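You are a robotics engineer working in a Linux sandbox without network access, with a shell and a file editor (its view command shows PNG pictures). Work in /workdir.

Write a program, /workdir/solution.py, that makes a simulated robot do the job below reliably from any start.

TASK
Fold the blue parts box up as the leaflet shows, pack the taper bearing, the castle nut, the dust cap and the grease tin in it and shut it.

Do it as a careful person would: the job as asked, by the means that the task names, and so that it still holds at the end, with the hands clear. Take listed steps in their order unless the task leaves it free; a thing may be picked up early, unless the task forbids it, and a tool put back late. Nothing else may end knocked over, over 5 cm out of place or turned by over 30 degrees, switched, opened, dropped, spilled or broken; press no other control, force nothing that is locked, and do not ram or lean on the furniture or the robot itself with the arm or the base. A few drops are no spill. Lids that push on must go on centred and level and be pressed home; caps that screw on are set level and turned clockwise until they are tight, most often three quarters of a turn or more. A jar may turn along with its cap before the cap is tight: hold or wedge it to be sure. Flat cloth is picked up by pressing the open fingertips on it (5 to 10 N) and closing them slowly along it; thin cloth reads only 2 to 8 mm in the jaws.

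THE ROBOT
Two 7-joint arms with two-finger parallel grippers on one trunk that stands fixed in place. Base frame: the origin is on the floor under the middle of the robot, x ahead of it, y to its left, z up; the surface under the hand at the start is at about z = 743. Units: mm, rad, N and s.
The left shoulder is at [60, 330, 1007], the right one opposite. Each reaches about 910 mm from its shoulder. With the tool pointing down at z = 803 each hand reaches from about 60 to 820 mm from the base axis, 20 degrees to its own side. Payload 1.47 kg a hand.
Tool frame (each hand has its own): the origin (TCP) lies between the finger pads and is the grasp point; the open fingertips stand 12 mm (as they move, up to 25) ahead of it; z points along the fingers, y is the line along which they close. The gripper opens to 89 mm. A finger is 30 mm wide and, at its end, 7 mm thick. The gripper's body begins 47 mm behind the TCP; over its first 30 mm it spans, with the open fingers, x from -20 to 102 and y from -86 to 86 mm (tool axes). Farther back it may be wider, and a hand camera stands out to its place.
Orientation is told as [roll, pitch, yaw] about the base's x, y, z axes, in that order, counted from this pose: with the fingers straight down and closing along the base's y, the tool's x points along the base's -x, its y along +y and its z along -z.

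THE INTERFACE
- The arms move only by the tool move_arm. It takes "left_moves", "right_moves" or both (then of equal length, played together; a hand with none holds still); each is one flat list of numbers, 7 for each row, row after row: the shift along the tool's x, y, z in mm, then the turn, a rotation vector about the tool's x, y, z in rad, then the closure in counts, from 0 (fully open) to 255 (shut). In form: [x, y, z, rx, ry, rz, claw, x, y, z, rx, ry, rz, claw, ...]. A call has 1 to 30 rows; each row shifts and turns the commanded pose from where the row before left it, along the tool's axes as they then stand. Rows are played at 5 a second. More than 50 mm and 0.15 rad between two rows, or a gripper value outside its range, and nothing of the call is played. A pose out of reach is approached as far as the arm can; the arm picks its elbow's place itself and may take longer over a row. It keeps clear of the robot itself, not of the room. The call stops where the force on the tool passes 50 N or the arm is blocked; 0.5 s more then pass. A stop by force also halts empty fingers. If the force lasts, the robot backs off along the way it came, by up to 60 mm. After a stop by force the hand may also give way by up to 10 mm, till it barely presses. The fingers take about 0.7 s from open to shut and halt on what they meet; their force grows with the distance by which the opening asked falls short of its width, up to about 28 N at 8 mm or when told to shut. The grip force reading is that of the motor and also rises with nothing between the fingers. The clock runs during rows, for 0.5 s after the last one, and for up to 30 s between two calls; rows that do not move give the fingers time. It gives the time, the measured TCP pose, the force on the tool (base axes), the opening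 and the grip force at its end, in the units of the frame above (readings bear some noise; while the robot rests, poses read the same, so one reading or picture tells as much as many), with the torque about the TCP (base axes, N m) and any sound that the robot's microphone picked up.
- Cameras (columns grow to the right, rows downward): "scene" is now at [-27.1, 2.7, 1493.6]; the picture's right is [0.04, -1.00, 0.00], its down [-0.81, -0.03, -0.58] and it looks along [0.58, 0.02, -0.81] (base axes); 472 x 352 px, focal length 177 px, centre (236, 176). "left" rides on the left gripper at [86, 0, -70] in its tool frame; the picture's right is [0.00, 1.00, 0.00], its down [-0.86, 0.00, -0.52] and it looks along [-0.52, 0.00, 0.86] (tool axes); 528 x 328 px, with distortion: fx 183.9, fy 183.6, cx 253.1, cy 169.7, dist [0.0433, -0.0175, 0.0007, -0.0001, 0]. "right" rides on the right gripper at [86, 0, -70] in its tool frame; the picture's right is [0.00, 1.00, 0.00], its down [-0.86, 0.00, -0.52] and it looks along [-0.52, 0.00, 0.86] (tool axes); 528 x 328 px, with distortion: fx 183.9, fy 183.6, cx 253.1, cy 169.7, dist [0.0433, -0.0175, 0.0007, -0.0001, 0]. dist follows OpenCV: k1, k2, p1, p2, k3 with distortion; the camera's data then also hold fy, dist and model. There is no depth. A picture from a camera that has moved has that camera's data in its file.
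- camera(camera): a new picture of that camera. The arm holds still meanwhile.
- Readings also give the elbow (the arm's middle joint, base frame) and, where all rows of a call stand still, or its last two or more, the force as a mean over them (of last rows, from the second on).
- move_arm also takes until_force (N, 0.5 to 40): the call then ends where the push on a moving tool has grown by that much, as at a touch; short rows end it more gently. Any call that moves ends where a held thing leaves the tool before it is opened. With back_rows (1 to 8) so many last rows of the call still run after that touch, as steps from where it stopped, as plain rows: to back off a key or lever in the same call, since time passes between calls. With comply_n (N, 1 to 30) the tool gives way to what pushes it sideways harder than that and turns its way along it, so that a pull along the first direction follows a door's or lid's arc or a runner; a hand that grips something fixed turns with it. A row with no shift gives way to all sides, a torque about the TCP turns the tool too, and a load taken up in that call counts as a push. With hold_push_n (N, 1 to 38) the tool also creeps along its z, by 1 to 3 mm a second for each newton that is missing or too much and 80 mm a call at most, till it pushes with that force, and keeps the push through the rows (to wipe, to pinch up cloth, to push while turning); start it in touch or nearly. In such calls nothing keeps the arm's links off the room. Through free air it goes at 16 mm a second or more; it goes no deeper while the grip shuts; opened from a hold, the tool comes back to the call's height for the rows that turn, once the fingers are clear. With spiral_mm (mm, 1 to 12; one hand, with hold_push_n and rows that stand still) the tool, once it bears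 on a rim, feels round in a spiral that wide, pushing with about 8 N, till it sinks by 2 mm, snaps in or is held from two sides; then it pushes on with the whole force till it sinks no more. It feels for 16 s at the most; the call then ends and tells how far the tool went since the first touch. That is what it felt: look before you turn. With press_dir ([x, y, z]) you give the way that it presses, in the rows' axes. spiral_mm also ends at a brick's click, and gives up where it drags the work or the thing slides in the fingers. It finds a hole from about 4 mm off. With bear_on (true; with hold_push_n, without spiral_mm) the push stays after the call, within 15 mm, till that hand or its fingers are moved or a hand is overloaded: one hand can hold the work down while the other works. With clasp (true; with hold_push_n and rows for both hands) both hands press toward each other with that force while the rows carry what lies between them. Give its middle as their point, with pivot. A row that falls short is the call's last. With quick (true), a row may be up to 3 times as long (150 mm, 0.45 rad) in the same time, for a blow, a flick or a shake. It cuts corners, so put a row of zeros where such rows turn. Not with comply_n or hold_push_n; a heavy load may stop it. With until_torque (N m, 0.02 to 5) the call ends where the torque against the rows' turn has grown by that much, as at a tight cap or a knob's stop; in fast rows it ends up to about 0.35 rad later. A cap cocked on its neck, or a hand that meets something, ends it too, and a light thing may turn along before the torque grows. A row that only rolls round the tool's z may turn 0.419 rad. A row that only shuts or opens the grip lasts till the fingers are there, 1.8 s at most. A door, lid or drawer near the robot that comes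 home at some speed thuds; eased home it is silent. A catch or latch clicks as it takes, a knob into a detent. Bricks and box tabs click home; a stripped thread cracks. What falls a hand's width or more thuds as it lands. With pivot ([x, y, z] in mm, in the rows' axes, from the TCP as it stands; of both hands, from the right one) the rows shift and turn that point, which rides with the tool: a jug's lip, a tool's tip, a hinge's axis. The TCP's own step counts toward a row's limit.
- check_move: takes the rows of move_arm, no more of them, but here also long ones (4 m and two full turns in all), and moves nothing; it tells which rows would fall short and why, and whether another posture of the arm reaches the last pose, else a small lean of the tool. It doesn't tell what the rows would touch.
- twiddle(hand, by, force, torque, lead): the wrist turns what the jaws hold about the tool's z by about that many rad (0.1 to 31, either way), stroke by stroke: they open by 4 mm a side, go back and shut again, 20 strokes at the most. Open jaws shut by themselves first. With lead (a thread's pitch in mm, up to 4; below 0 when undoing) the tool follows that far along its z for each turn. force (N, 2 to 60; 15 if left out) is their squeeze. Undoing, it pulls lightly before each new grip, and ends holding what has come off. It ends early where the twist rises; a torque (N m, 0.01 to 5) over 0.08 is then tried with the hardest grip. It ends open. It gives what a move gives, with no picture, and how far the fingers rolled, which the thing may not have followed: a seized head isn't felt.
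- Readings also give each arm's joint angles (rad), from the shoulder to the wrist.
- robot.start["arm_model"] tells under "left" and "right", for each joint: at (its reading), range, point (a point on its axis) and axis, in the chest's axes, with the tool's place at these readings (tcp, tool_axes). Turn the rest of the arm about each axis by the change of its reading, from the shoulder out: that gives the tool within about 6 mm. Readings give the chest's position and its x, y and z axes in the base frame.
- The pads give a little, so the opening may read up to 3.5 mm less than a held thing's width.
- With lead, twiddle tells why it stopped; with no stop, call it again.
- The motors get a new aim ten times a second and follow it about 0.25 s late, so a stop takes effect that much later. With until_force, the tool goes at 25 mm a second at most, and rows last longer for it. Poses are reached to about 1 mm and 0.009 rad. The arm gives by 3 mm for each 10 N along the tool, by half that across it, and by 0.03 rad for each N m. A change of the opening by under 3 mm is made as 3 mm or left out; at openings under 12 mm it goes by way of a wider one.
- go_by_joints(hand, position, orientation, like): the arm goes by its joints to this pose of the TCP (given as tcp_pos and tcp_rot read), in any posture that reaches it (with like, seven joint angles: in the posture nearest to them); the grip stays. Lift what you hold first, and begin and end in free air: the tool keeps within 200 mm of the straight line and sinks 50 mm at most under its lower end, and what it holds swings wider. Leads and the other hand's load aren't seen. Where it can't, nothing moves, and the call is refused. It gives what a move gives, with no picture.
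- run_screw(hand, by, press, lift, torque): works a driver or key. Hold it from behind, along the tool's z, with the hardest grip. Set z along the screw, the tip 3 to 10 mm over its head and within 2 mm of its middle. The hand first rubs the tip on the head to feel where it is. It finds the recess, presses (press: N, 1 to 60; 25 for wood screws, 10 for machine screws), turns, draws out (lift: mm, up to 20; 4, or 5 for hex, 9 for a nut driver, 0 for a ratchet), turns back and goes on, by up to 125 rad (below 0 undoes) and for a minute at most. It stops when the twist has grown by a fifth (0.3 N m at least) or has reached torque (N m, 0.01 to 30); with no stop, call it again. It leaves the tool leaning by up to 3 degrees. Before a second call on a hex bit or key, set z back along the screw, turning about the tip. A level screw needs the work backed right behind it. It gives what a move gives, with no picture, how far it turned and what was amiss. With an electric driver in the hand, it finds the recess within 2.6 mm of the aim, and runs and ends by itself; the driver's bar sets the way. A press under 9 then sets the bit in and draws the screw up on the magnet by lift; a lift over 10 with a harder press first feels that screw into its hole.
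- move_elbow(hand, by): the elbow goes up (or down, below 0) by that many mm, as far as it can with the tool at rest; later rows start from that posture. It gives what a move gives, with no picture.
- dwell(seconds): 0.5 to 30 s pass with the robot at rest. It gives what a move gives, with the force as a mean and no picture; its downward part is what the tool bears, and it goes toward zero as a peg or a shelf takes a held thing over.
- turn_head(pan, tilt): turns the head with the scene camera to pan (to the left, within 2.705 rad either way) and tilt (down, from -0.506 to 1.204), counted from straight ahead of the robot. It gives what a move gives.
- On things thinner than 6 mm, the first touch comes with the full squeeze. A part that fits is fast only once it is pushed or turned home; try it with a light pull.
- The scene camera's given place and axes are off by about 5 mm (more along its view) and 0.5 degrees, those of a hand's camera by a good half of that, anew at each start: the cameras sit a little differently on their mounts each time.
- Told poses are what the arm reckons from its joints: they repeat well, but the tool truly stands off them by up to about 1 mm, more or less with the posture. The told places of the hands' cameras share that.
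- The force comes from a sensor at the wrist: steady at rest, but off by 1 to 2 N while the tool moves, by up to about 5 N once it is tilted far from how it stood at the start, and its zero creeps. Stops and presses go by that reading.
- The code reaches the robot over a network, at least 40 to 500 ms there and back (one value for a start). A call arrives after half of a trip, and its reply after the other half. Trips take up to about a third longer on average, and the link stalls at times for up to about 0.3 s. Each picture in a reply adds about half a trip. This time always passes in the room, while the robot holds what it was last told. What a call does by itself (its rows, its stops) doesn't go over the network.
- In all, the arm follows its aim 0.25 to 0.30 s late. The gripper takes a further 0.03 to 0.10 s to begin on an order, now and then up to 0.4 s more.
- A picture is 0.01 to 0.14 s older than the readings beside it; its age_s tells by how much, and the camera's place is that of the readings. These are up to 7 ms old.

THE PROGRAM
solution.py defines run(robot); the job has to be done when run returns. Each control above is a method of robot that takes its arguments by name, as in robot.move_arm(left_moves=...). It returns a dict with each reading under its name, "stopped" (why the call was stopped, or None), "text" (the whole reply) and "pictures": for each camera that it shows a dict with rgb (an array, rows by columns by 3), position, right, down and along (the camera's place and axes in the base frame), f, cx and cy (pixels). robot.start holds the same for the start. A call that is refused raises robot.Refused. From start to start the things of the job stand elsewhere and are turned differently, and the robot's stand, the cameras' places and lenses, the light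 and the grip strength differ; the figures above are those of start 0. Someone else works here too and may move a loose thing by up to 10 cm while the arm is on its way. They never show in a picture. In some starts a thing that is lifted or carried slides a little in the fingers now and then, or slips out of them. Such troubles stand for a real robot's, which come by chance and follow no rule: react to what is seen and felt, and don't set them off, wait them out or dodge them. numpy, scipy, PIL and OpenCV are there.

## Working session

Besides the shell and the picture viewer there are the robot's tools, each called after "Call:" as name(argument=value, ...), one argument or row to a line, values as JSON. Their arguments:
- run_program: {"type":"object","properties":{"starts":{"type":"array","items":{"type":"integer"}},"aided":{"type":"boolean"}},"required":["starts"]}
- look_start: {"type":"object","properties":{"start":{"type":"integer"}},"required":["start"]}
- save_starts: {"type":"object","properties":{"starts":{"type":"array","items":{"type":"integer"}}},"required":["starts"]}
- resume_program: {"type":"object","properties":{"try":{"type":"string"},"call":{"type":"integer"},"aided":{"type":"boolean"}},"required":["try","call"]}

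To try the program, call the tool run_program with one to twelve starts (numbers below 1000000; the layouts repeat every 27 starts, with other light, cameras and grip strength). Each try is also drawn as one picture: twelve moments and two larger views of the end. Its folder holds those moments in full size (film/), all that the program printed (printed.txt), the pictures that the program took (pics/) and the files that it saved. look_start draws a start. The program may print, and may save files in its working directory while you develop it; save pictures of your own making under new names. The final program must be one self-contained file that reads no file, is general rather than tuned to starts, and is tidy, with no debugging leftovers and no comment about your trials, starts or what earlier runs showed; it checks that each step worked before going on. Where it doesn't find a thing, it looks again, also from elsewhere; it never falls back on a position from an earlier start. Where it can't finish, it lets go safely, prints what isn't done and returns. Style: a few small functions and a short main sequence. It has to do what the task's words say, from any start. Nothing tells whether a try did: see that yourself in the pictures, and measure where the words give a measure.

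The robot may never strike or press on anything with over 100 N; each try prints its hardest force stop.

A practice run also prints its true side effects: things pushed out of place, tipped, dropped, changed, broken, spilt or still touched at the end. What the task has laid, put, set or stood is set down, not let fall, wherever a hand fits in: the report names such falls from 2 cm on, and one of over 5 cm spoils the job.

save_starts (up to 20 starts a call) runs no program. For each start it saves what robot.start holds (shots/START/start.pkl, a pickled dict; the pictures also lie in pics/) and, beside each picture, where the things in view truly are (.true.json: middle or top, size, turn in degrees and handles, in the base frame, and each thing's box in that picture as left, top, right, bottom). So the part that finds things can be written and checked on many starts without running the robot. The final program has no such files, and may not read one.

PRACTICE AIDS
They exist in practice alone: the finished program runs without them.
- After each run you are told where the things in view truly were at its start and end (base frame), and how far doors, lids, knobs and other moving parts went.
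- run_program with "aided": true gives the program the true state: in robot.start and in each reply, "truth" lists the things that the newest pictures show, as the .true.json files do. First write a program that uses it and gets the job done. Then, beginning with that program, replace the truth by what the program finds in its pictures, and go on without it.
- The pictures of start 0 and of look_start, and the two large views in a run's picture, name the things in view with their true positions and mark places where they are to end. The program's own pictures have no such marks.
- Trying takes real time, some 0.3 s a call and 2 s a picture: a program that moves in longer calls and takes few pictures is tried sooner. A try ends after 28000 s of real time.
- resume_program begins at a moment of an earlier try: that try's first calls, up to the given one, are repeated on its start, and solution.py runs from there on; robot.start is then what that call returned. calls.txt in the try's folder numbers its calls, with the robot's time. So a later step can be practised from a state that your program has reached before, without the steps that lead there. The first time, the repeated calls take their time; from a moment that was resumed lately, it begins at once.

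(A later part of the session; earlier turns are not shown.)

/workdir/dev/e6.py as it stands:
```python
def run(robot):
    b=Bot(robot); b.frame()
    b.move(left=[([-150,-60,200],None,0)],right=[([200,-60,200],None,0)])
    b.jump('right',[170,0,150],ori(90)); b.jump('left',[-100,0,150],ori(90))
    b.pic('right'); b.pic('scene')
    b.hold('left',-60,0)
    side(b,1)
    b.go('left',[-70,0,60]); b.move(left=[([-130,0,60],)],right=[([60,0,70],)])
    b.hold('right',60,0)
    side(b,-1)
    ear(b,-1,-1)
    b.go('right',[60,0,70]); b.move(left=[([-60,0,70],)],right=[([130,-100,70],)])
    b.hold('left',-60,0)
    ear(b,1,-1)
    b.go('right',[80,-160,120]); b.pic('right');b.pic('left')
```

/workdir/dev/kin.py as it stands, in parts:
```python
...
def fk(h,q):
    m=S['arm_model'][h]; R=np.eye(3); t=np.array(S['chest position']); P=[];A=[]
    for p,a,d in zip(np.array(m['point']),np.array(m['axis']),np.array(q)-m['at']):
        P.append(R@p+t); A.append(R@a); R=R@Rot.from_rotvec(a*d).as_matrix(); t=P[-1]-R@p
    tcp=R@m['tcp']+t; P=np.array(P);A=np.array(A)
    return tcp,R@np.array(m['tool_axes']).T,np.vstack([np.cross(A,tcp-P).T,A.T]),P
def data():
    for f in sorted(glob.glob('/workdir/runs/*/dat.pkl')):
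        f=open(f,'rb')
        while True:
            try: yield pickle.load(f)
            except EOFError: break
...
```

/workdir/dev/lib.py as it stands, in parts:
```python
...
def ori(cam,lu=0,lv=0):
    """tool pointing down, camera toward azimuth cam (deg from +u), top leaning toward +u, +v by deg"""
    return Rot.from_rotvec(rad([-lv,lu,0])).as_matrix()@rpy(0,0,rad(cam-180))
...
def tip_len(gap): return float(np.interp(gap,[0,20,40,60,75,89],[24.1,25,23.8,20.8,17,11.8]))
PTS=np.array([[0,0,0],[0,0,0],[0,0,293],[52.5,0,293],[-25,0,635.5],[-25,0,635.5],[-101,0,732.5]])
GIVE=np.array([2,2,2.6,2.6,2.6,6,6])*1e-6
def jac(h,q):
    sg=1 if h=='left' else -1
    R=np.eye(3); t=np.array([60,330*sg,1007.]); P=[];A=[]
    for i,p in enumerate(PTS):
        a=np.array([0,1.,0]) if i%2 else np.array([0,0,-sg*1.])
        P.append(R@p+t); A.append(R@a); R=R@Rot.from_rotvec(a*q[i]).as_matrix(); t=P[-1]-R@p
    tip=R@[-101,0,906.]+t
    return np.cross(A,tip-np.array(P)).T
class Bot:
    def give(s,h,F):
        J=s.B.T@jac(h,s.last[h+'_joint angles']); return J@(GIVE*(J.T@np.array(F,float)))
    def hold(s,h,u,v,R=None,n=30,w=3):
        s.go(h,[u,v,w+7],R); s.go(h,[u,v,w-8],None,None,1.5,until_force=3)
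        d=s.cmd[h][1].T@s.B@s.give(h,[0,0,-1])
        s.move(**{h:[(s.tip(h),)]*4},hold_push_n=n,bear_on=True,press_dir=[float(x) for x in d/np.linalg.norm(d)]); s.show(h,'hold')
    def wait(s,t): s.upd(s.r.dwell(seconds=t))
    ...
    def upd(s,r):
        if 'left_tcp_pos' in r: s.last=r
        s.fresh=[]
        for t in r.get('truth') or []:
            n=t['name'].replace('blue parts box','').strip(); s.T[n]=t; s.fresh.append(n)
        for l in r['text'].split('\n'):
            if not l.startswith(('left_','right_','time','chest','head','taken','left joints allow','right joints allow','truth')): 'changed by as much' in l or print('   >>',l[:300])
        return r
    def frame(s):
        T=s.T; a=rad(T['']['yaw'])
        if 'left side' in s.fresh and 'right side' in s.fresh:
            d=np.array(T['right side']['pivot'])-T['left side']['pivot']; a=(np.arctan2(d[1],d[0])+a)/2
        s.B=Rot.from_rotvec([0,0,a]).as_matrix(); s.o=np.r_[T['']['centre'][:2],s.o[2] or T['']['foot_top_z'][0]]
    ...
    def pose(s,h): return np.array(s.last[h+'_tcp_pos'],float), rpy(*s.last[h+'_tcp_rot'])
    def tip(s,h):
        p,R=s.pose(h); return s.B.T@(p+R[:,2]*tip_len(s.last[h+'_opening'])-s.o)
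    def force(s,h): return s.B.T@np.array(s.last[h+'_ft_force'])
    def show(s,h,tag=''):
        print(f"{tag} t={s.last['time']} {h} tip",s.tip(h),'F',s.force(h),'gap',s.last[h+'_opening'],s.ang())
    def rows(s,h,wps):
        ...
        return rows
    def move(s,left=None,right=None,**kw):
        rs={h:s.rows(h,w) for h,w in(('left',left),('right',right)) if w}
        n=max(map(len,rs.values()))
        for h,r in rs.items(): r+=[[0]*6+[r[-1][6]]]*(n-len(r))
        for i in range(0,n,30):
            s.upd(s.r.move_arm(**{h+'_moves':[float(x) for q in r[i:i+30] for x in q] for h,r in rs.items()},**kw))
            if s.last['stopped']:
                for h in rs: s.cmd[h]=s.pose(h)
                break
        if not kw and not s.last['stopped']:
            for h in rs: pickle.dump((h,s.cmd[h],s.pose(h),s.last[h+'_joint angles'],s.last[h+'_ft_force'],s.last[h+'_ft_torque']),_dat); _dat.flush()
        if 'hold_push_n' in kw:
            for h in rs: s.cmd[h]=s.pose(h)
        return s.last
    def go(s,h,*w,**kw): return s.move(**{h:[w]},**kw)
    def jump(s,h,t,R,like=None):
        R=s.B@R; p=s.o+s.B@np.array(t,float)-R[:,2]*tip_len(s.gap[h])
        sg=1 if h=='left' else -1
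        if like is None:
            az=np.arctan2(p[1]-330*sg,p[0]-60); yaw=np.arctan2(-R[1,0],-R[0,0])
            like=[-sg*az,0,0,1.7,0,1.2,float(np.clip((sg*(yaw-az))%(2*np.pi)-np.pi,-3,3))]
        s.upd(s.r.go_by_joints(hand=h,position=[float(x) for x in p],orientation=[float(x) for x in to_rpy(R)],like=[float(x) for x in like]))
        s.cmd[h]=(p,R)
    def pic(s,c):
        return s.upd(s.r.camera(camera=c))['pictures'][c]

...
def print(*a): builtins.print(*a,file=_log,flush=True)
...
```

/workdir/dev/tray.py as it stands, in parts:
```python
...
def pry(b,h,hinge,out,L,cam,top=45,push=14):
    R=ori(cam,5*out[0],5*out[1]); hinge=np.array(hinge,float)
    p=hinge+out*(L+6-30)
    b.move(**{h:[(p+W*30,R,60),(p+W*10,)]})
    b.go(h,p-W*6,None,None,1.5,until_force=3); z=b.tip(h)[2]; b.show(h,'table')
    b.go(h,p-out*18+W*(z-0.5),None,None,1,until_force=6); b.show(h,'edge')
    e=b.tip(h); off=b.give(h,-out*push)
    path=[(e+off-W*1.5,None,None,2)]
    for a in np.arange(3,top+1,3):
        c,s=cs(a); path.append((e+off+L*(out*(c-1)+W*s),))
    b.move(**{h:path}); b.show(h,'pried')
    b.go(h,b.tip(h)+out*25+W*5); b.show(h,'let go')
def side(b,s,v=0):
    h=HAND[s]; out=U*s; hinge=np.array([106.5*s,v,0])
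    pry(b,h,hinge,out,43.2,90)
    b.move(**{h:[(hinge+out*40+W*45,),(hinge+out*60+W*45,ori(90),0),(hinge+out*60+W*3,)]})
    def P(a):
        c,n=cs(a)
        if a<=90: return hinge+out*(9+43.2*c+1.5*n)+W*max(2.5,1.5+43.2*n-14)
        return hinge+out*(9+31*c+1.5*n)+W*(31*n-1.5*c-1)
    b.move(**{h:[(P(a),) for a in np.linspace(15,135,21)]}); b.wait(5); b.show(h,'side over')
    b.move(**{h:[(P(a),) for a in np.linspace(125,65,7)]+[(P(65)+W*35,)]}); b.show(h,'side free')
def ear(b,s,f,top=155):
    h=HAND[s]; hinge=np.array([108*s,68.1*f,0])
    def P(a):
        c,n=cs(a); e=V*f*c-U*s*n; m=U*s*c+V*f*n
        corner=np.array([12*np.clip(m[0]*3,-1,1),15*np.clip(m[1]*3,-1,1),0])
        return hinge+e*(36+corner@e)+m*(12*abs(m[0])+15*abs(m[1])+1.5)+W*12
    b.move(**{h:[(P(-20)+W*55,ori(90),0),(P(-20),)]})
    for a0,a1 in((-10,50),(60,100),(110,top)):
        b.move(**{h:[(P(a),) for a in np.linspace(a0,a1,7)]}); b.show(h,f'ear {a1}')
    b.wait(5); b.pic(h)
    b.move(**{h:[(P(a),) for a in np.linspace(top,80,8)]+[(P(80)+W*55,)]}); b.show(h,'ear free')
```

View /workdir/dev/m.png

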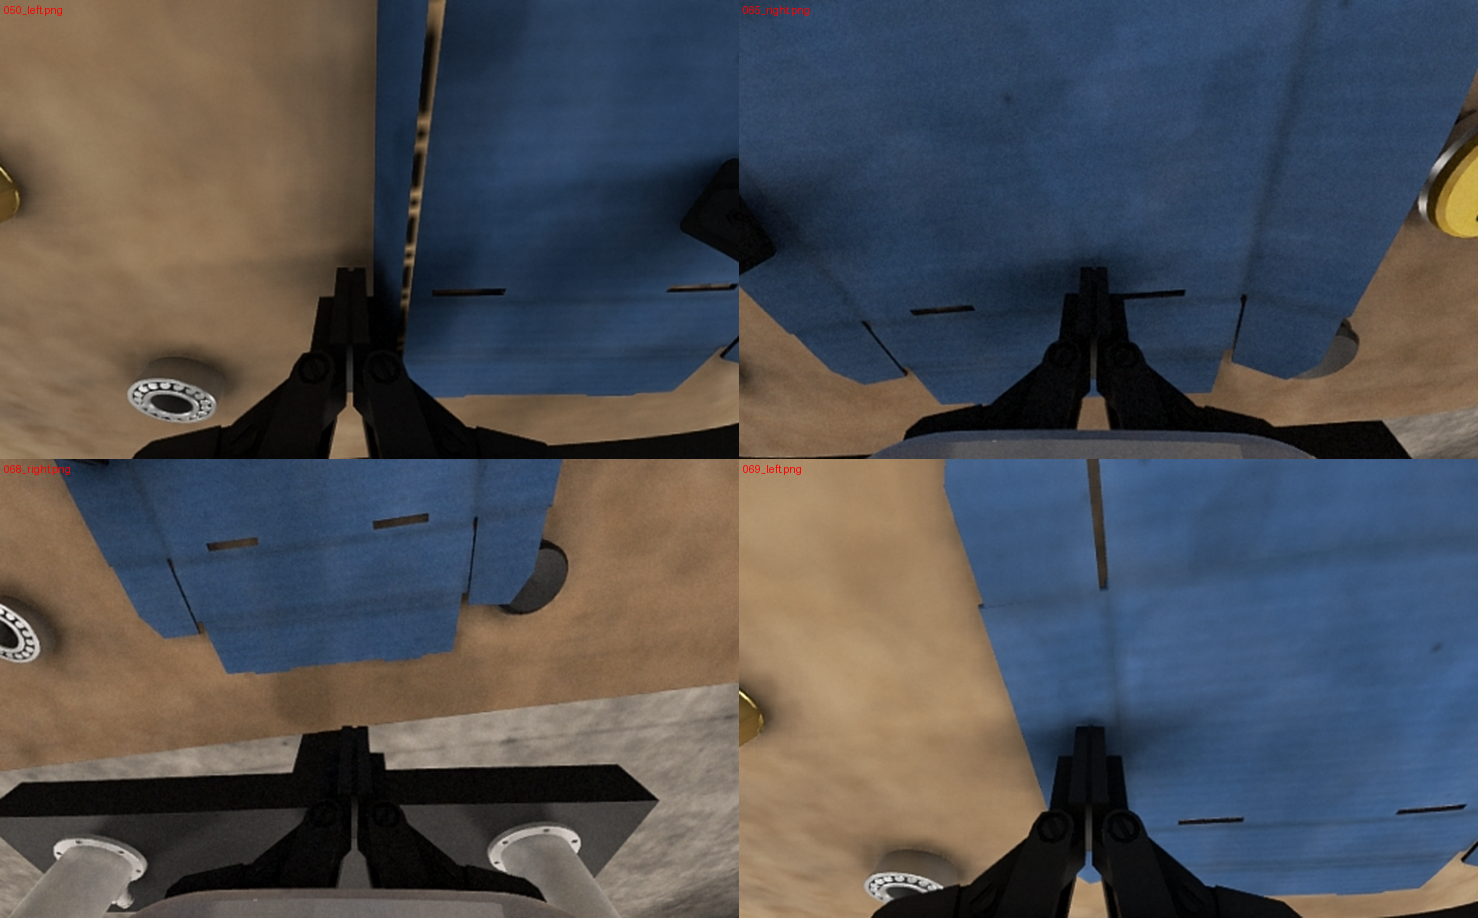

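```bash
cd /workdir && ls runs dev && cat > dev/e7.py <<'EOF'
def run(robot):
    b=Bot(robot); b.frame()
    print(robot.check_move(left_moves=[0,0,0,0,0,0,0])['text'])
    print(robot.check_move(left_moves=[-900,0,0,0,0,0,0]))
    b.move(left=[([-250,-60,200],None,0)],right=[([300,-60,200],None,0)])
    for h,spots in(('left',[(-60,0,90),(-300,-100,180),(-200,110,150)]),('right',[(330,60,0),(0,-120,90),(0,60,20)])):
        for u,v,cam in spots:
            b.jump(h,[u,v,110],ori(cam)); b.go(h,[u,v,12],None,None,20)
            b.go(h,[u,v,-8],None,None,2,until_force=3); t=b.tip(h)
            r=b.B.T@(np.array([60,330 if h=='left' else -330,0])-b.pose(h)[0]); r[2]=0; r/=np.linalg.norm(r); n=np.cross(r,[0,0,1])
            for d in ([0,0,-5],r*5+[0,0,-15],r*5+n*6+[0,0,-15],r*10+[0,0,-15],r*5-n*6+[0,0,-15],[0,0,-15]):
                b.go(h,t+d,None,None,4); print(h,np.array(d),b.tip(h)-t,b.force(h))
            b.go(h,[u,v,110])
        b.go(h,[-250 if h=='left' else 250,0,150])
EOF
cat dev/lib.py dev/e7.py > solution.py; rm -f runs/0*/dat.pkl
```

```text
dev:
L
M
all_scene.png
base0.py
e1.py
e2.py
e3.py
e4.py
e5.py
e6.py
geo.py
grip.png
kin.py
leaf0.png
leaf1.png
lib.py
m.png
o0.png
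o1.png
o2.png
omean.png
poses.pkl
s0_left.png
s0_right.png
s0_scene.png
tray.py
vis.py

runs:
003_start0
004_start6
005_start6
006_start6
007_start6
008_start6
009_start6
010_start6
011_start6
012_start6
```

Call:
run_program(
  starts=[6],
  aided=true,
)

```text
start 6: the program ran to its end; ended at 94 s after 65 calls; force stops 0; side effects: none; picture: runs/013_start6/film.png
truly, at the start (base frame, mm): blue parts box middle [552.0, 0.0, 750.0], turned -93.0 degrees; taper bearing middle [421.0, 198.0, 757.0], turned -180.0 degrees; blue parts box inside top [554.0, 0.0, 752.0], turned -93.0 degrees; castle nut middle [563.0, 228.0, 758.0], turned -102.0 degrees; dust cap middle [440.0, -204.0, 758.0], turned 78.0 degrees; grease tin middle [543.0, -240.0, 758.0], turned 5.0 degrees; blue parts box left front ear middle [463.0, 133.0, 750.0], turned to -0.0 degrees (shut 90.0, open 0.0); blue parts box left side middle [558.0, 128.0, 750.0], turned to 0.0 degrees (shut 90.0, open 0.0); blue parts box wall top middle [434.0, 6.0, 750.0], turned to -0.0 degrees (shut 90.0, open 0.0); blue parts box inner wall middle [409.0, 8.0, 750.0], turned to 0.0 degrees (shut 90.0, open 0.0); blue parts box front wall middle [459.0, 5.0, 750.0], turned to -0.0 degrees (shut 90.0, open 0.0); blue parts box left back ear middle [651.0, 124.0, 750.0], turned to 0.0 degrees (shut 90.0, open 0.0); blue parts box right front ear middle [450.0, -123.0, 750.0], turned to -0.0 degrees (shut 90.0, open 0.0); blue parts box right side middle [545.0, -128.0, 750.0], turned to 0.0 degrees (shut 90.0, open 0.0); blue parts box back wall middle [645.0, -4.0, 750.0], turned to -0.0 degrees (shut 90.0, open 0.0); blue parts box left lid wing middle [742.0, 109.0, 750.0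], turned to 0.0 degrees (shut 90.0, open 0.0)
truly, at the end (base frame, mm): blue parts box middle [557.0, 1.0, 750.0], turned -93.0 degrees; taper bearing middle [421.0, 198.0, 757.0], turned -180.0 degrees; blue parts box inside top [559.0, 1.0, 752.0], turned -93.0 degrees; castle nut middle [563.0, 228.0, 758.0], turned -102.0 degrees; dust cap middle [440.0, -204.0, 758.0], turned 78.0 degrees; grease tin middle [543.0, -240.0, 758.0], turned 5.0 degrees; blue parts box left side middle [564.0, 129.0, 750.0], turned to 0.0 degrees (shut 90.0, open 0.0); blue parts box right side middle [550.0, -127.0, 750.0], turned to 0.0 degrees (shut 90.0, open 0.0); blue parts box left front ear middle [469.0, 134.0, 750.0], turned to 0.0 degrees (shut 90.0, open 0.0); blue parts box right front ear middle [455.0, -122.0, 750.0], turned to 0.0 degrees (shut 90.0, open 0.0); blue parts box left back ear middle [657.0, 123.0, 750.0], turned to 0.0 degrees (shut 90.0, open 0.0); blue parts box right back ear middle [643.0, -132.0, 750.0], turned to 0.0 degrees (shut 90.0, open 0.0); leaflet middle [792.0, 380.0, 881.0], turned -70.0 degrees; blue parts box left lid wing middle [747.0, 109.0, 750.0], turned to 0.0 degrees (shut 90.0, open 0.0); blue parts box right lid wing middle [735.0, -127.0, 750.0], turned to 0.0 degrees (shut 90.0, open 0.0); blue parts box front wall middle [464.0, 6.0, 750.0], turned to 0.0 degrees (shut 90.0, open 0.0)
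truly, parts that move: blue parts box left front ear turns from 90 (shut) to 0 (open) degrees: -0 at the start, -0 to -0 on the way, 0 at the end; blue parts box left side turns from 90 (shut) to 0 (open) degrees: 0 at the start, 0 to 0 on the way, 0 at the end; blue parts box wall top turns from 90 (shut) to 0 (open) degrees: -0 at the start, -0 to 0.1 on the way, 0 at the end; blue parts box inner wall turns from 90 (shut) to 0 (open) degrees: 0 at the start, 0 to 0 on the way, -0 at the end; blue parts box front wall turns from 90 (shut) to 0 (open) degrees: -0 at the start, -0 to -0 on the way, 0 at the end; blue parts box left back ear turns from 90 (shut) to 0 (open) degrees: 0 at the start, 0 to 0 on the way, 0 at the end; blue parts box right front ear turns from 90 (shut) to 0 (open) degrees: -0 at the start, -0 to -0 on the way, 0 at the end; blue parts box right side turns from 90 (shut) to 0 (open) degrees: 0 at the start, 0 to 0 on the way, 0 at the end
```

```bash
cd /workdir; dev/L | cut -c1-700 | head -24; python3 dev/kin.py | tail -8
```

```text
runs/013_start6
every row is in reach
{'stopped': None, 'text': 'left hand would fall short: row 1 (row 1: the arm is stretched; short by 617.0 mm and 0.0 rad; no clear posture reaches the last pose from here)', 'left hand would fall short': 'row 1 (row 1: the arm is stretched; short by 617.0 mm and 0.0 rad; no clear posture reaches the last pose from here)', 'truth': [{'name': 'blue parts box', 'centre': [552.0, 0.0, 750.0], 'size': [213.0, 143.0, 3.0], 'yaw': -93.0, 'tilt': 0, 'foot_top_z': [749.0, 752.0]}, {'name': 'taper bearing', 'centre': [421.0, 198.0, 757.0], 'size': [52.0, 52.0, 16.0], 'yaw': -180.0, 'tilt': 0, 'foot_top_z': [749.0, 765.0]}, {'name': 'blue parts box inside', 'top': [554.0, 0.0, 752.0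], 'size': [186.0, 1
left [ 0  0 -5] [ 0.3  0.5 -0.2] [-1.4 -3.2  8.9]
left [ -2.2  -4.5 -15. ] [ 0.3  0.6 -0.4] [-1.6 -3.2 22. ]
left [ -7.6  -1.9 -15. ] [ 0.4  0.7 -0.4] [ 3.6 -5.7 22. ]
left [ -4.3  -9.  -15. ] [ 0.2  0.6 -0.2] [ 2.2  6.5 17.1]
left [  3.2  -7.1 -15. ] [ 0.2  0.5 -0.4] [-8.1 -0.6 22.5]
left [  0   0 -15] [ 1.3  2.8 -0.4] [-4.5 -9.1 24.8]
left [ 0  0 -5] [ 0.   0.  -0.1] [-0.6 -4.9 12.5]
left [ -0.  -5. -15.] [ 0.   0.1 -0.1] [ 0.1 -6.9 30.6]
left [ -6.   -4.9 -15. ] [-0.   0.1 -0.1] [ 9.  -5.9 29.5]
left [ -0.1 -10.  -15. ] [ 0.1 -0.1 -0.1] [-1.4  2.2 25.2]
left [  6.   -5.1 -15. ] [ 0.2 -0.1 -0.1] [-11.2  -5.8  29.8]
left [  0   0 -15] [0.3 0.1 0. ] [ -1.2 -15.3  35.9]
left [ 0  0 -5] [0.  0.1 0. ] [-1.2 -4.8  8.9]
left [ -0.8  -4.9 -15. ] [-0.1  0.1  0. ] [-0.3 -3.3 20.2]
left [ -6.7  -3.9 -15. ] [0.  0.2 0. ] [ 4.6 -3.  19.5]
left [ -1.7  -9.9 -15. ] [-0.1 -0.1 -0.1] [ 1.2  7.5 14.9]
left [  5.1  -5.9 -15. ] [-0.1 -0.1 -0.1] [-5.8 -0.3 19.4]
left [  0   0 -15] [-0.2  0.2 -0.1] [ -2.7 -14.2  24.9]
right [ 0  0 -5] [-0.   0.2  0. ] [ 0.7 -5.1 10. ]
right [  0.2  -5.  -15. ] [-0.1  0.2  0. ] [ 0.4 -5.3 23.5]
right [ -5.8  -5.3 -15. ] [-0.   0.2  0. ] [ 7.7 -4.6 23.5]
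[ 1.304  2.08   1.382  0.     4.901  4.52  27.516] 36
[1.113 0.735 2.078 0.856 0.69  0.346]
[-3.1, 1.6, 8.9] [ 1.4 -0.9  4.7 -0.7 -1.3 -0.1] [ 0.5 -0.3  4.8  0.   0.  -0.4]
[-4.9, 0.9, 12.5] [ 1.4  0.2  3.1 -0.1 -1.2  0. ] [ 0.   0.   4.9  0.  -0.  -0.4]
[-4.7, 1.4, 8.9] [ 1.5  0.   5.5 -0.2 -1.2  0. ] [ 0.1  0.   5.  -0.2 -0.3  0. ]
[-5.1, -0.4, 10.0] [ 1.3 -0.3  4.3  0.  -1.2 -0.1] [ 0.2  0.   5.  -0.  -0.4  0. ]
[-3.1, -2.0, 9.3] [ 0.9  1.4  3.9  1.  -1.  -0.1] [ 0.4  0.4  4.9  0.2 -0.4  0. ]
[-3.3, -1.6, 7.6] [ 1.2  1.1  5.3  0.8 -1.2  0.1] [ 0.9  0.5  4.8  0.6 -0.5  0. ]
```

```bash
cd /workdir; cat > dev/fitc.py <<'EOF'
import sys; sys.path.insert(0,'dev')
from kin import *
from scipy.optimize import least_squares
D=[]
for h,(pc,Rc),(p,R),q,F,T in data():
    if np.linalg.norm(F)<5: continue
    t,Rf,J,_=fk(h,q); D.append((J,np.array(F),np.array(T),p-pc,Rot.from_matrix(R@Rc.T).as_rotvec(),q))
def res(c):
    return np.concatenate([np.linalg.solve(J[:3]@np.diag(c[:7]*1e-6)@J[:3].T+np.diag([c[7],c[7],c[8]]),d)-F for J,F,T,d,r,q in D])
for ub in (1e-6,1):
    r=least_squares(res,np.r_[np.ones(7)*2,0,0]+1e-7,bounds=(0,[50]*7+[ub,ub])); print(r.x,res(r.x).reshape(-1,3).std(0))
for J,F,T,d,rv,q in D[6:12]: print(F,T,d,rv*1000,q)
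EOF
python3 dev/fitc.py
```

```text
[ 2.241  3.43   0.787  0.     0.    26.196  0.767  0.     0.   ] [4.006 1.638 4.562]
[ 2.026  0.84   0.     1.28   3.935  0.865 50.     0.241  0.291] [0.989 0.706 0.781]
[-4.9  0.9 12.5] [-0.09  0.15 -0.02] [0.  0.  4.9] [ 0. -0. -2.] [0.056, 0.178, 0.005, 2.477, -0.002, 0.483, 1.581]
[-6.9  0.3 30.6] [-0.05  0.25  0.  ] [ 4.791 -0.306 14.9  ] [ -0.614 -11.984  -2.   ] [0.056, 0.175, 0.005, 2.487, 0.0, 0.466, 1.58]
[-6.4 -8.7 29.5] [-0.11  0.22  0.18] [ 4.423 -6.195 14.9  ] [ -2.728 -13.877  -3.986] [0.052, 0.175, 0.007, 2.489, 0.003, 0.464, 1.574]
[ 2.3  1.3 25.2] [-0.11  0.   -0.07] [ 9.281 -0.712 14.9  ] [ -1.252 -23.967  -4.   ] [0.056, 0.168, 0.005, 2.501, -0.002, 0.447, 1.58]
[-5.2 11.5 29.8] [-0.03  0.21 -0.23] [ 4.958  5.483 14.9  ] [  0.296 -14.033  -0.007] [0.061, 0.173, 0.002, 2.489, -0.005, 0.463, 1.588]
[-15.2   2.   35.9] [-0.09  0.39  0.02] [ 0.1 -0.3 15. ] [0. 0. 0.] [0.056, 0.182, 0.003, 2.475, 0.0, 0.485, 1.581]
```

```bash
cd /workdir && python3 - <<'EOF'
s=open('/workdir/dev/lib.py').read()
s=s.replace("GIVE=np.array([2,2,2.6,2.6,2.6,6,6])*1e-6","GIVE=np.array([2,.85,.5,1.3,3.5,.9,1])*1e-6").replace("[-101,0,906.]","[-101,0,882.4]")
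s=s.replace("return J@(GIVE*(J.T@np.array(F,float)))","F=np.array(F,float); return J@(GIVE*(J.T@F))+F*[.24,.24,.29]")
s=s.replace("n=30,w=3","n=36,w=3").replace("[(s.tip(h),)]*4}","[(s.aim(h),)]*7}")
s=s.replace("s.go(h,[u,v,w+7],R);","s.go(h,[u,v,w+7],R,None,15);")
s=s.replace("'truth'))","'truth','stops so far'))")
a=s.index("    def move(s,"); e=s.index("    def go(s,")
s=s[:a]+'''    def aim(s,h):
        p,R=s.cmd[h]; return s.B.T@(p+R[:,2]*tip_len(s.gap[h])-s.o)
    def unhold(s,h,w=70):
        s.cmd[h]=(s.pose(h)[0]-s.B@s.give(h,s.force(h)),s.cmd[h][1])
        s.go(h,s.tip(h)+[0,0,6],None,None,8); e=s.tip(h)-s.aim(h)
        if np.linalg.norm(e)>2.5: print('   unhold err',e)
        s.cmd[h]=s.pose(h); s.go(h,np.r_[s.tip(h)[:2],w])
    def move(s,left=None,right=None,**kw):
        start=dict(s.cmd)
        rs={h:s.rows(h,w) for h,w in(('left',left),('right',right)) if w}
        n=max(map(len,rs.values()))
        for h,r in rs.items(): r+=[[0]*6+[r[-1][6]]]*(n-len(r))
        for i in range(0,n,30):
            s.upd(s.r.move_arm(**{h+'_moves':[float(x) for q in r[i:i+30] for x in q] for h,r in rs.items()},**kw))
            if s.last['stopped']:
                if 'passed its limit' in s.last['stopped']:
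                    for h in rs: s.show(h,'HARD')
                    s.pic('left'); s.pic('right'); raise RuntimeError('hard stop')
                for h in rs: s.cmd[h]=(s.pose(h)[0],s.cmd[h][1] if np.allclose(s.cmd[h][1],start[h][1]) else s.pose(h)[1])
                break
        if not s.last['stopped'] and 'hold_push_n' not in kw:
            for h in rs:
                e=s.pose(h)[0]-s.cmd[h][0]
                if np.linalg.norm(s.force(h))<1.5:
                    if np.linalg.norm(e)>4: print('   off aim',h,s.B.T@e)
                    s.cmd[h]=(s.cmd[h][0]+0.3*e,Rot.from_rotvec(0.3*Rot.from_matrix(s.pose(h)[1]@s.cmd[h][1].T).as_rotvec()).as_matrix()@s.cmd[h][1])
        return s.last
'''+s[e:]
open('/workdir/dev/lib.py','w').write(s)
s=open('/workdir/dev/tray.py').read()
s=s.replace("b.move(**{h:[(p+W*30,R,60),(p+W*10,)]})","b.frame(); b.move(**{h:[(p+W*40,R,60),(p+W*10,None,None,12)]})")
s=s.replace("    pry(b,h,hinge,out,43.2,90)\n","    pry(b,h,hinge,out,43.2,90); b.frame()\n")
s=s.replace("[(hinge+out*40+W*45,),(hinge+out*60+W*45,ori(90),0),(hinge+out*60+W*3,)]","[(hinge+out*40+W*45,),(hinge+out*62+W*45,ori(90),0),(hinge+out*62+W*45,),(hinge+out*62+W*45,),(hinge+out*62+W*3,None,None,10)]")
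s=s.replace("1.5+43.2*n-14","1.5+43.2*n-14-5*c")
s=s.replace("b.move(**{h:[(P(-20)+W*55,ori(90),0),(P(-20),)]})","b.frame(); b.move(**{h:[(P(-20)+W*55+U*s*10,ori(90),0),(P(-20)+U*s*10,None,None,10)]})")
open('/workdir/dev/tray.py','w').write(s)
s=open('/workdir/dev/e6.py').read()
s=s.replace("b.go('left',[-70,0,60]);","b.unhold('left'); b.frame();").replace("b.go('right',[60,0,70]);","b.unhold('right'); b.frame();")
open('/workdir/dev/e6.py','w').write(s)
EOF
cat dev/lib.py dev/tray.py dev/e6.py > solution.py
```

```text
(no output)
```

Call:
run_program(
  starts=[6],
  aided=true,
)

```text
start 6: the program ran to its end; ended at 132 s after 55 calls; force stops 0; side effects: kit box is still touched; picture: runs/014_start6/film.png
truly, at the start (base frame, mm): blue parts box middle [552.0, 0.0, 750.0], turned -93.0 degrees; taper bearing middle [421.0, 198.0, 757.0], turned -180.0 degrees; blue parts box inside top [554.0, 0.0, 752.0], turned -93.0 degrees; castle nut middle [563.0, 228.0, 758.0], turned -102.0 degrees; dust cap middle [440.0, -204.0, 758.0], turned 78.0 degrees; grease tin middle [543.0, -240.0, 758.0], turned 5.0 degrees; blue parts box left front ear middle [463.0, 133.0, 750.0], turned to -0.0 degrees (shut 90.0, open 0.0); blue parts box left side middle [558.0, 128.0, 750.0], turned to 0.0 degrees (shut 90.0, open 0.0); blue parts box wall top middle [434.0, 6.0, 750.0], turned to -0.0 degrees (shut 90.0, open 0.0); blue parts box inner wall middle [409.0, 8.0, 750.0], turned to 0.0 degrees (shut 90.0, open 0.0); blue parts box front wall middle [459.0, 5.0, 750.0], turned to -0.0 degrees (shut 90.0, open 0.0); blue parts box left back ear middle [651.0, 124.0, 750.0], turned to 0.0 degrees (shut 90.0, open 0.0); blue parts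 box right front ear middle [450.0, -123.0, 750.0], turned to -0.0 degrees (shut 90.0, open 0.0); blue parts box right side middle [545.0, -128.0, 750.0], turned to 0.0 degrees (shut 90.0, open 0.0); blue parts box back wall middle [645.0, -4.0, 750.0], turned to -0.0 degrees (shut 90.0, open 0.0); blue parts box left lid wing middle [742.0, 109.0, 750.0], turned to 0.0 degrees (shut 90.0, open 0.0)
truly, at the end (base frame, mm): blue parts box middle [549.0, 0.0, 750.0], turned -93.0 degrees; taper bearing middle [421.0, 198.0, 757.0], turned -180.0 degrees; blue parts box inside top [551.0, 0.0, 752.0], turned -93.0 degrees; castle nut middle [563.0, 228.0, 758.0], turned -102.0 degrees; dust cap middle [440.0, -204.0, 758.0], turned 78.0 degrees; grease tin middle [543.0, -240.0, 758.0], turned 5.0 degrees; blue parts box left side middle [555.0, 115.0, 770.0], turned to 68.0 degrees (shut 90.0, open 0.0); blue parts box left front ear middle [483.0, 93.0, 780.0], turned to 84.5 degrees (shut 90.0, open 0.0); blue parts box left back ear middle [648.0, 110.0, 770.0], turned to 0.0 degrees (shut 90.0, open 0.0); blue parts box front wall middle [456.0, 5.0, 750.0], turned to 0.0 degrees (shut 90.0, open 0.0); blue parts box back wall middle [643.0, -4.0, 750.0], turned to 0.0 degrees (shut 90.0, open 0.0); blue parts box wall top middle [431.0, 6.0, 750.0], turned to -0.0 degrees (shut 90.0, open 0.0); blue parts box right front ear middle [475.0, -85.0, 780.0], turned to 85.1 degrees (shut 90.0, open 0.0); blue parts box inner wall middle [407.0, 7.0, 750.0], turned to -0.0 degrees (shut 90.0, open 0.0); blue parts box right side middle [544.0, -114.0, 771.0], turned to 70.0 degrees (shut 90.0, open 0.0); blue parts box lid middle [731.0, -9.0, 750.0], turned to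 -0.0 degrees (shut 90.0, open 0.0)
truly, parts that move: blue parts box left front ear turns from 90 (shut) to 0 (open) degrees: -0 at the start, -0 to 145.5 on the way, 84.5 at the end; blue parts box left side turns from 90 (shut) to 0 (open) degrees: 0 at the start, 0 to 131.5 on the way, 68 at the end; blue parts box wall top turns from 90 (shut) to 0 (open) degrees: -0 at the start, -0 to -0 on the way, -0 at the end; blue parts box inner wall turns from 90 (shut) to 0 (open) degrees: 0 at the start, 0 to 0 on the way, -0 at the end; blue parts box front wall turns from 90 (shut) to 0 (open) degrees: -0 at the start, -0 to -0 on the way, 0 at the end; blue parts box left back ear turns from 90 (shut) to 0 (open) degrees: 0 at the start, 0 to 0 on the way, 0 at the end; blue parts box right front ear turns from 90 (shut) to 0 (open) degrees: -0 at the start, -0 to 146.8 on the way, 85.1 at the end; blue parts box right side turns from 90 (shut) to 0 (open) degrees: 0 at the start, 0 to 131.7 on the way, 70 at the end
```

```bash
/workdir/dev/L; /workdir/dev/M 4; tail -1 $(ls -d /workdir/runs/* | tail -1)/calls.txt
```

```text
runs/014_start6
hold t=16.8 left tip [-60.3  -0.1   2.5] F [-2.  -0.7 38.6] gap 0.0  box [0. 0. 1.] -93 0
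table t=20.5 right tip [126.4  -0.4   3.7] F [ 0.1 -0.1  0.1] gap 59.7  box [0. 0. 1.] -93 0
edge t=24.0 right tip [118.4  -0.8   3.4] F [ 1.7 -0.7  0.5] gap 60.0  box [0. 0. 1.] -93 0
pried t=29.0 right tip [98.4 -0.6 38.4] F [ 7.8 -0.5  4.5] gap 61.5 RS=55.2 box [-1. -0.  1.] -93 0
let go t=30.6 right tip [122.2   0.1  43.5] F [0.2 0.  0.1] gap 59.7 RS=23.5 box [-1. -0.  1.] -93 0
side over t=43.3 right tip [96.8  0.7 21.8] F [ 3.5 -0.6  0.6] gap 0.0 RS=131.7 box [0. 0. 1.] -93 0
side free t=45.5 right tip [135.5  -0.6  58.4] F [ 0.2  0.2 -0.4] gap 0.0 RS=76.2 box [0. 0. 1.] -93 0
hold t=55.3 right tip [60.3  1.1  2.9] F [ 1.1  1.  38.2] gap 0.0 RS=76.2 box [0. 0. 1.] -93 0
table t=59.5 left tip [-125.3    0.4    3.2] F [0.1 0.1 0.3] gap 60.0 RS=76.2 box [0. 0. 1.] -93 0
edge t=62.6 left tip [-119.8    1.3    2.8] F [-1.9  1.2  0.2] gap 60.3 RS=76.2 box [0. 0. 1.] -93 0
pried t=67.6 left tip [-100.3    1.1   37.5] F [-9.6  0.4  6. ] gap 62.4 LS=54.2 RS=76.2 box [0. 0. 1.] -93 0
let go t=69.2 left tip [-124.8    0.4   41.9] F [0.1 0.  0.4] gap 60.0 LS=23.2 RS=76.2 box [0. 0. 1.] -93 0
side over t=81.9 left tip [-97.   -0.3  21.7] F [-3.5  0.1  0.8] gap 0.0 LS=131.5 RS=76.2 box [1. 0. 1.] -93 0
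side free t=84.1 left tip [-135.6   -0.9   59.1] F [-0.2 -0.6  0. ] gap 0.0 LS=76.1 RS=76.2 box [1. 0. 1.] -93 0
ear 50 t=88.5 left tip [ -93.2 -107.5   11.4] F [-0.8 -0.7 -0.7] gap 0.0 LFE=45.4 LS=87.9 RS=76.2 box [-1. -0.  1.] -93 0
ear 100 t=91.2 left tip [-66.  -79.7  11.9] F [ 0.3 -0.7  0.1] gap 0.0 LFE=97.8 LS=79.5 RS=76.2 box [-1. -0.  1.] -93 0
ear 155 t=93.2 left tip [-80.1 -50.8  11.6] F [ 0.3 -0.3  0.2] gap 0.0 LFE=145.5 LS=71.3 RS=76.2 box [-1. -0.  1.] -93 0
ear free t=101.5 left tip [-79.1 -92.   66.2] F [-0.4 -0.1  0.1] gap 0.0 LFE=84.5 LS=68.0 RS=76.2 box [-1. -0.  1.] -93 0
hold t=113.2 left tip [-59.5  -0.1   2.4] F [-0.6  0.4 38.1] gap 0.0 LFE=84.5 LS=68.0 RS=76.2 box [0. 0. 1.] -93 0
ear 50 t=117.2 right tip [  93.2 -107.4   12.1] F [ 0.9 -1.   0.1] gap 0.0 LFE=84.5 LS=68.0 RFE=42.2 RS=87.6 box [0. 0. 1.] -93 0
ear 100 t=120.0 right tip [ 66.2 -79.1  11.8] F [ 0.1 -1.1  0.3] gap 0.0 LFE=84.5 LS=68.0 RFE=97.0 RS=81.0 box [0. 0. 1.] -93 0
ear 155 t=122.0 right tip [ 80.  -51.2  12. ] F [ 0.  -0.7 -0.1] gap 0.0 LFE=84.5 LS=68.0 RFE=146.8 RS=71.4 box [0. 0. 1.] -93 0
ear free t=130.2 right tip [ 80.1 -91.7  67. ] F [ 0.5  0.  -0.2] gap 0.0 LFE=84.5 LS=68.0 RFE=85.1 RS=70.0 box [0. 0. 1.] -93 0
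55 131.7 s camera
```

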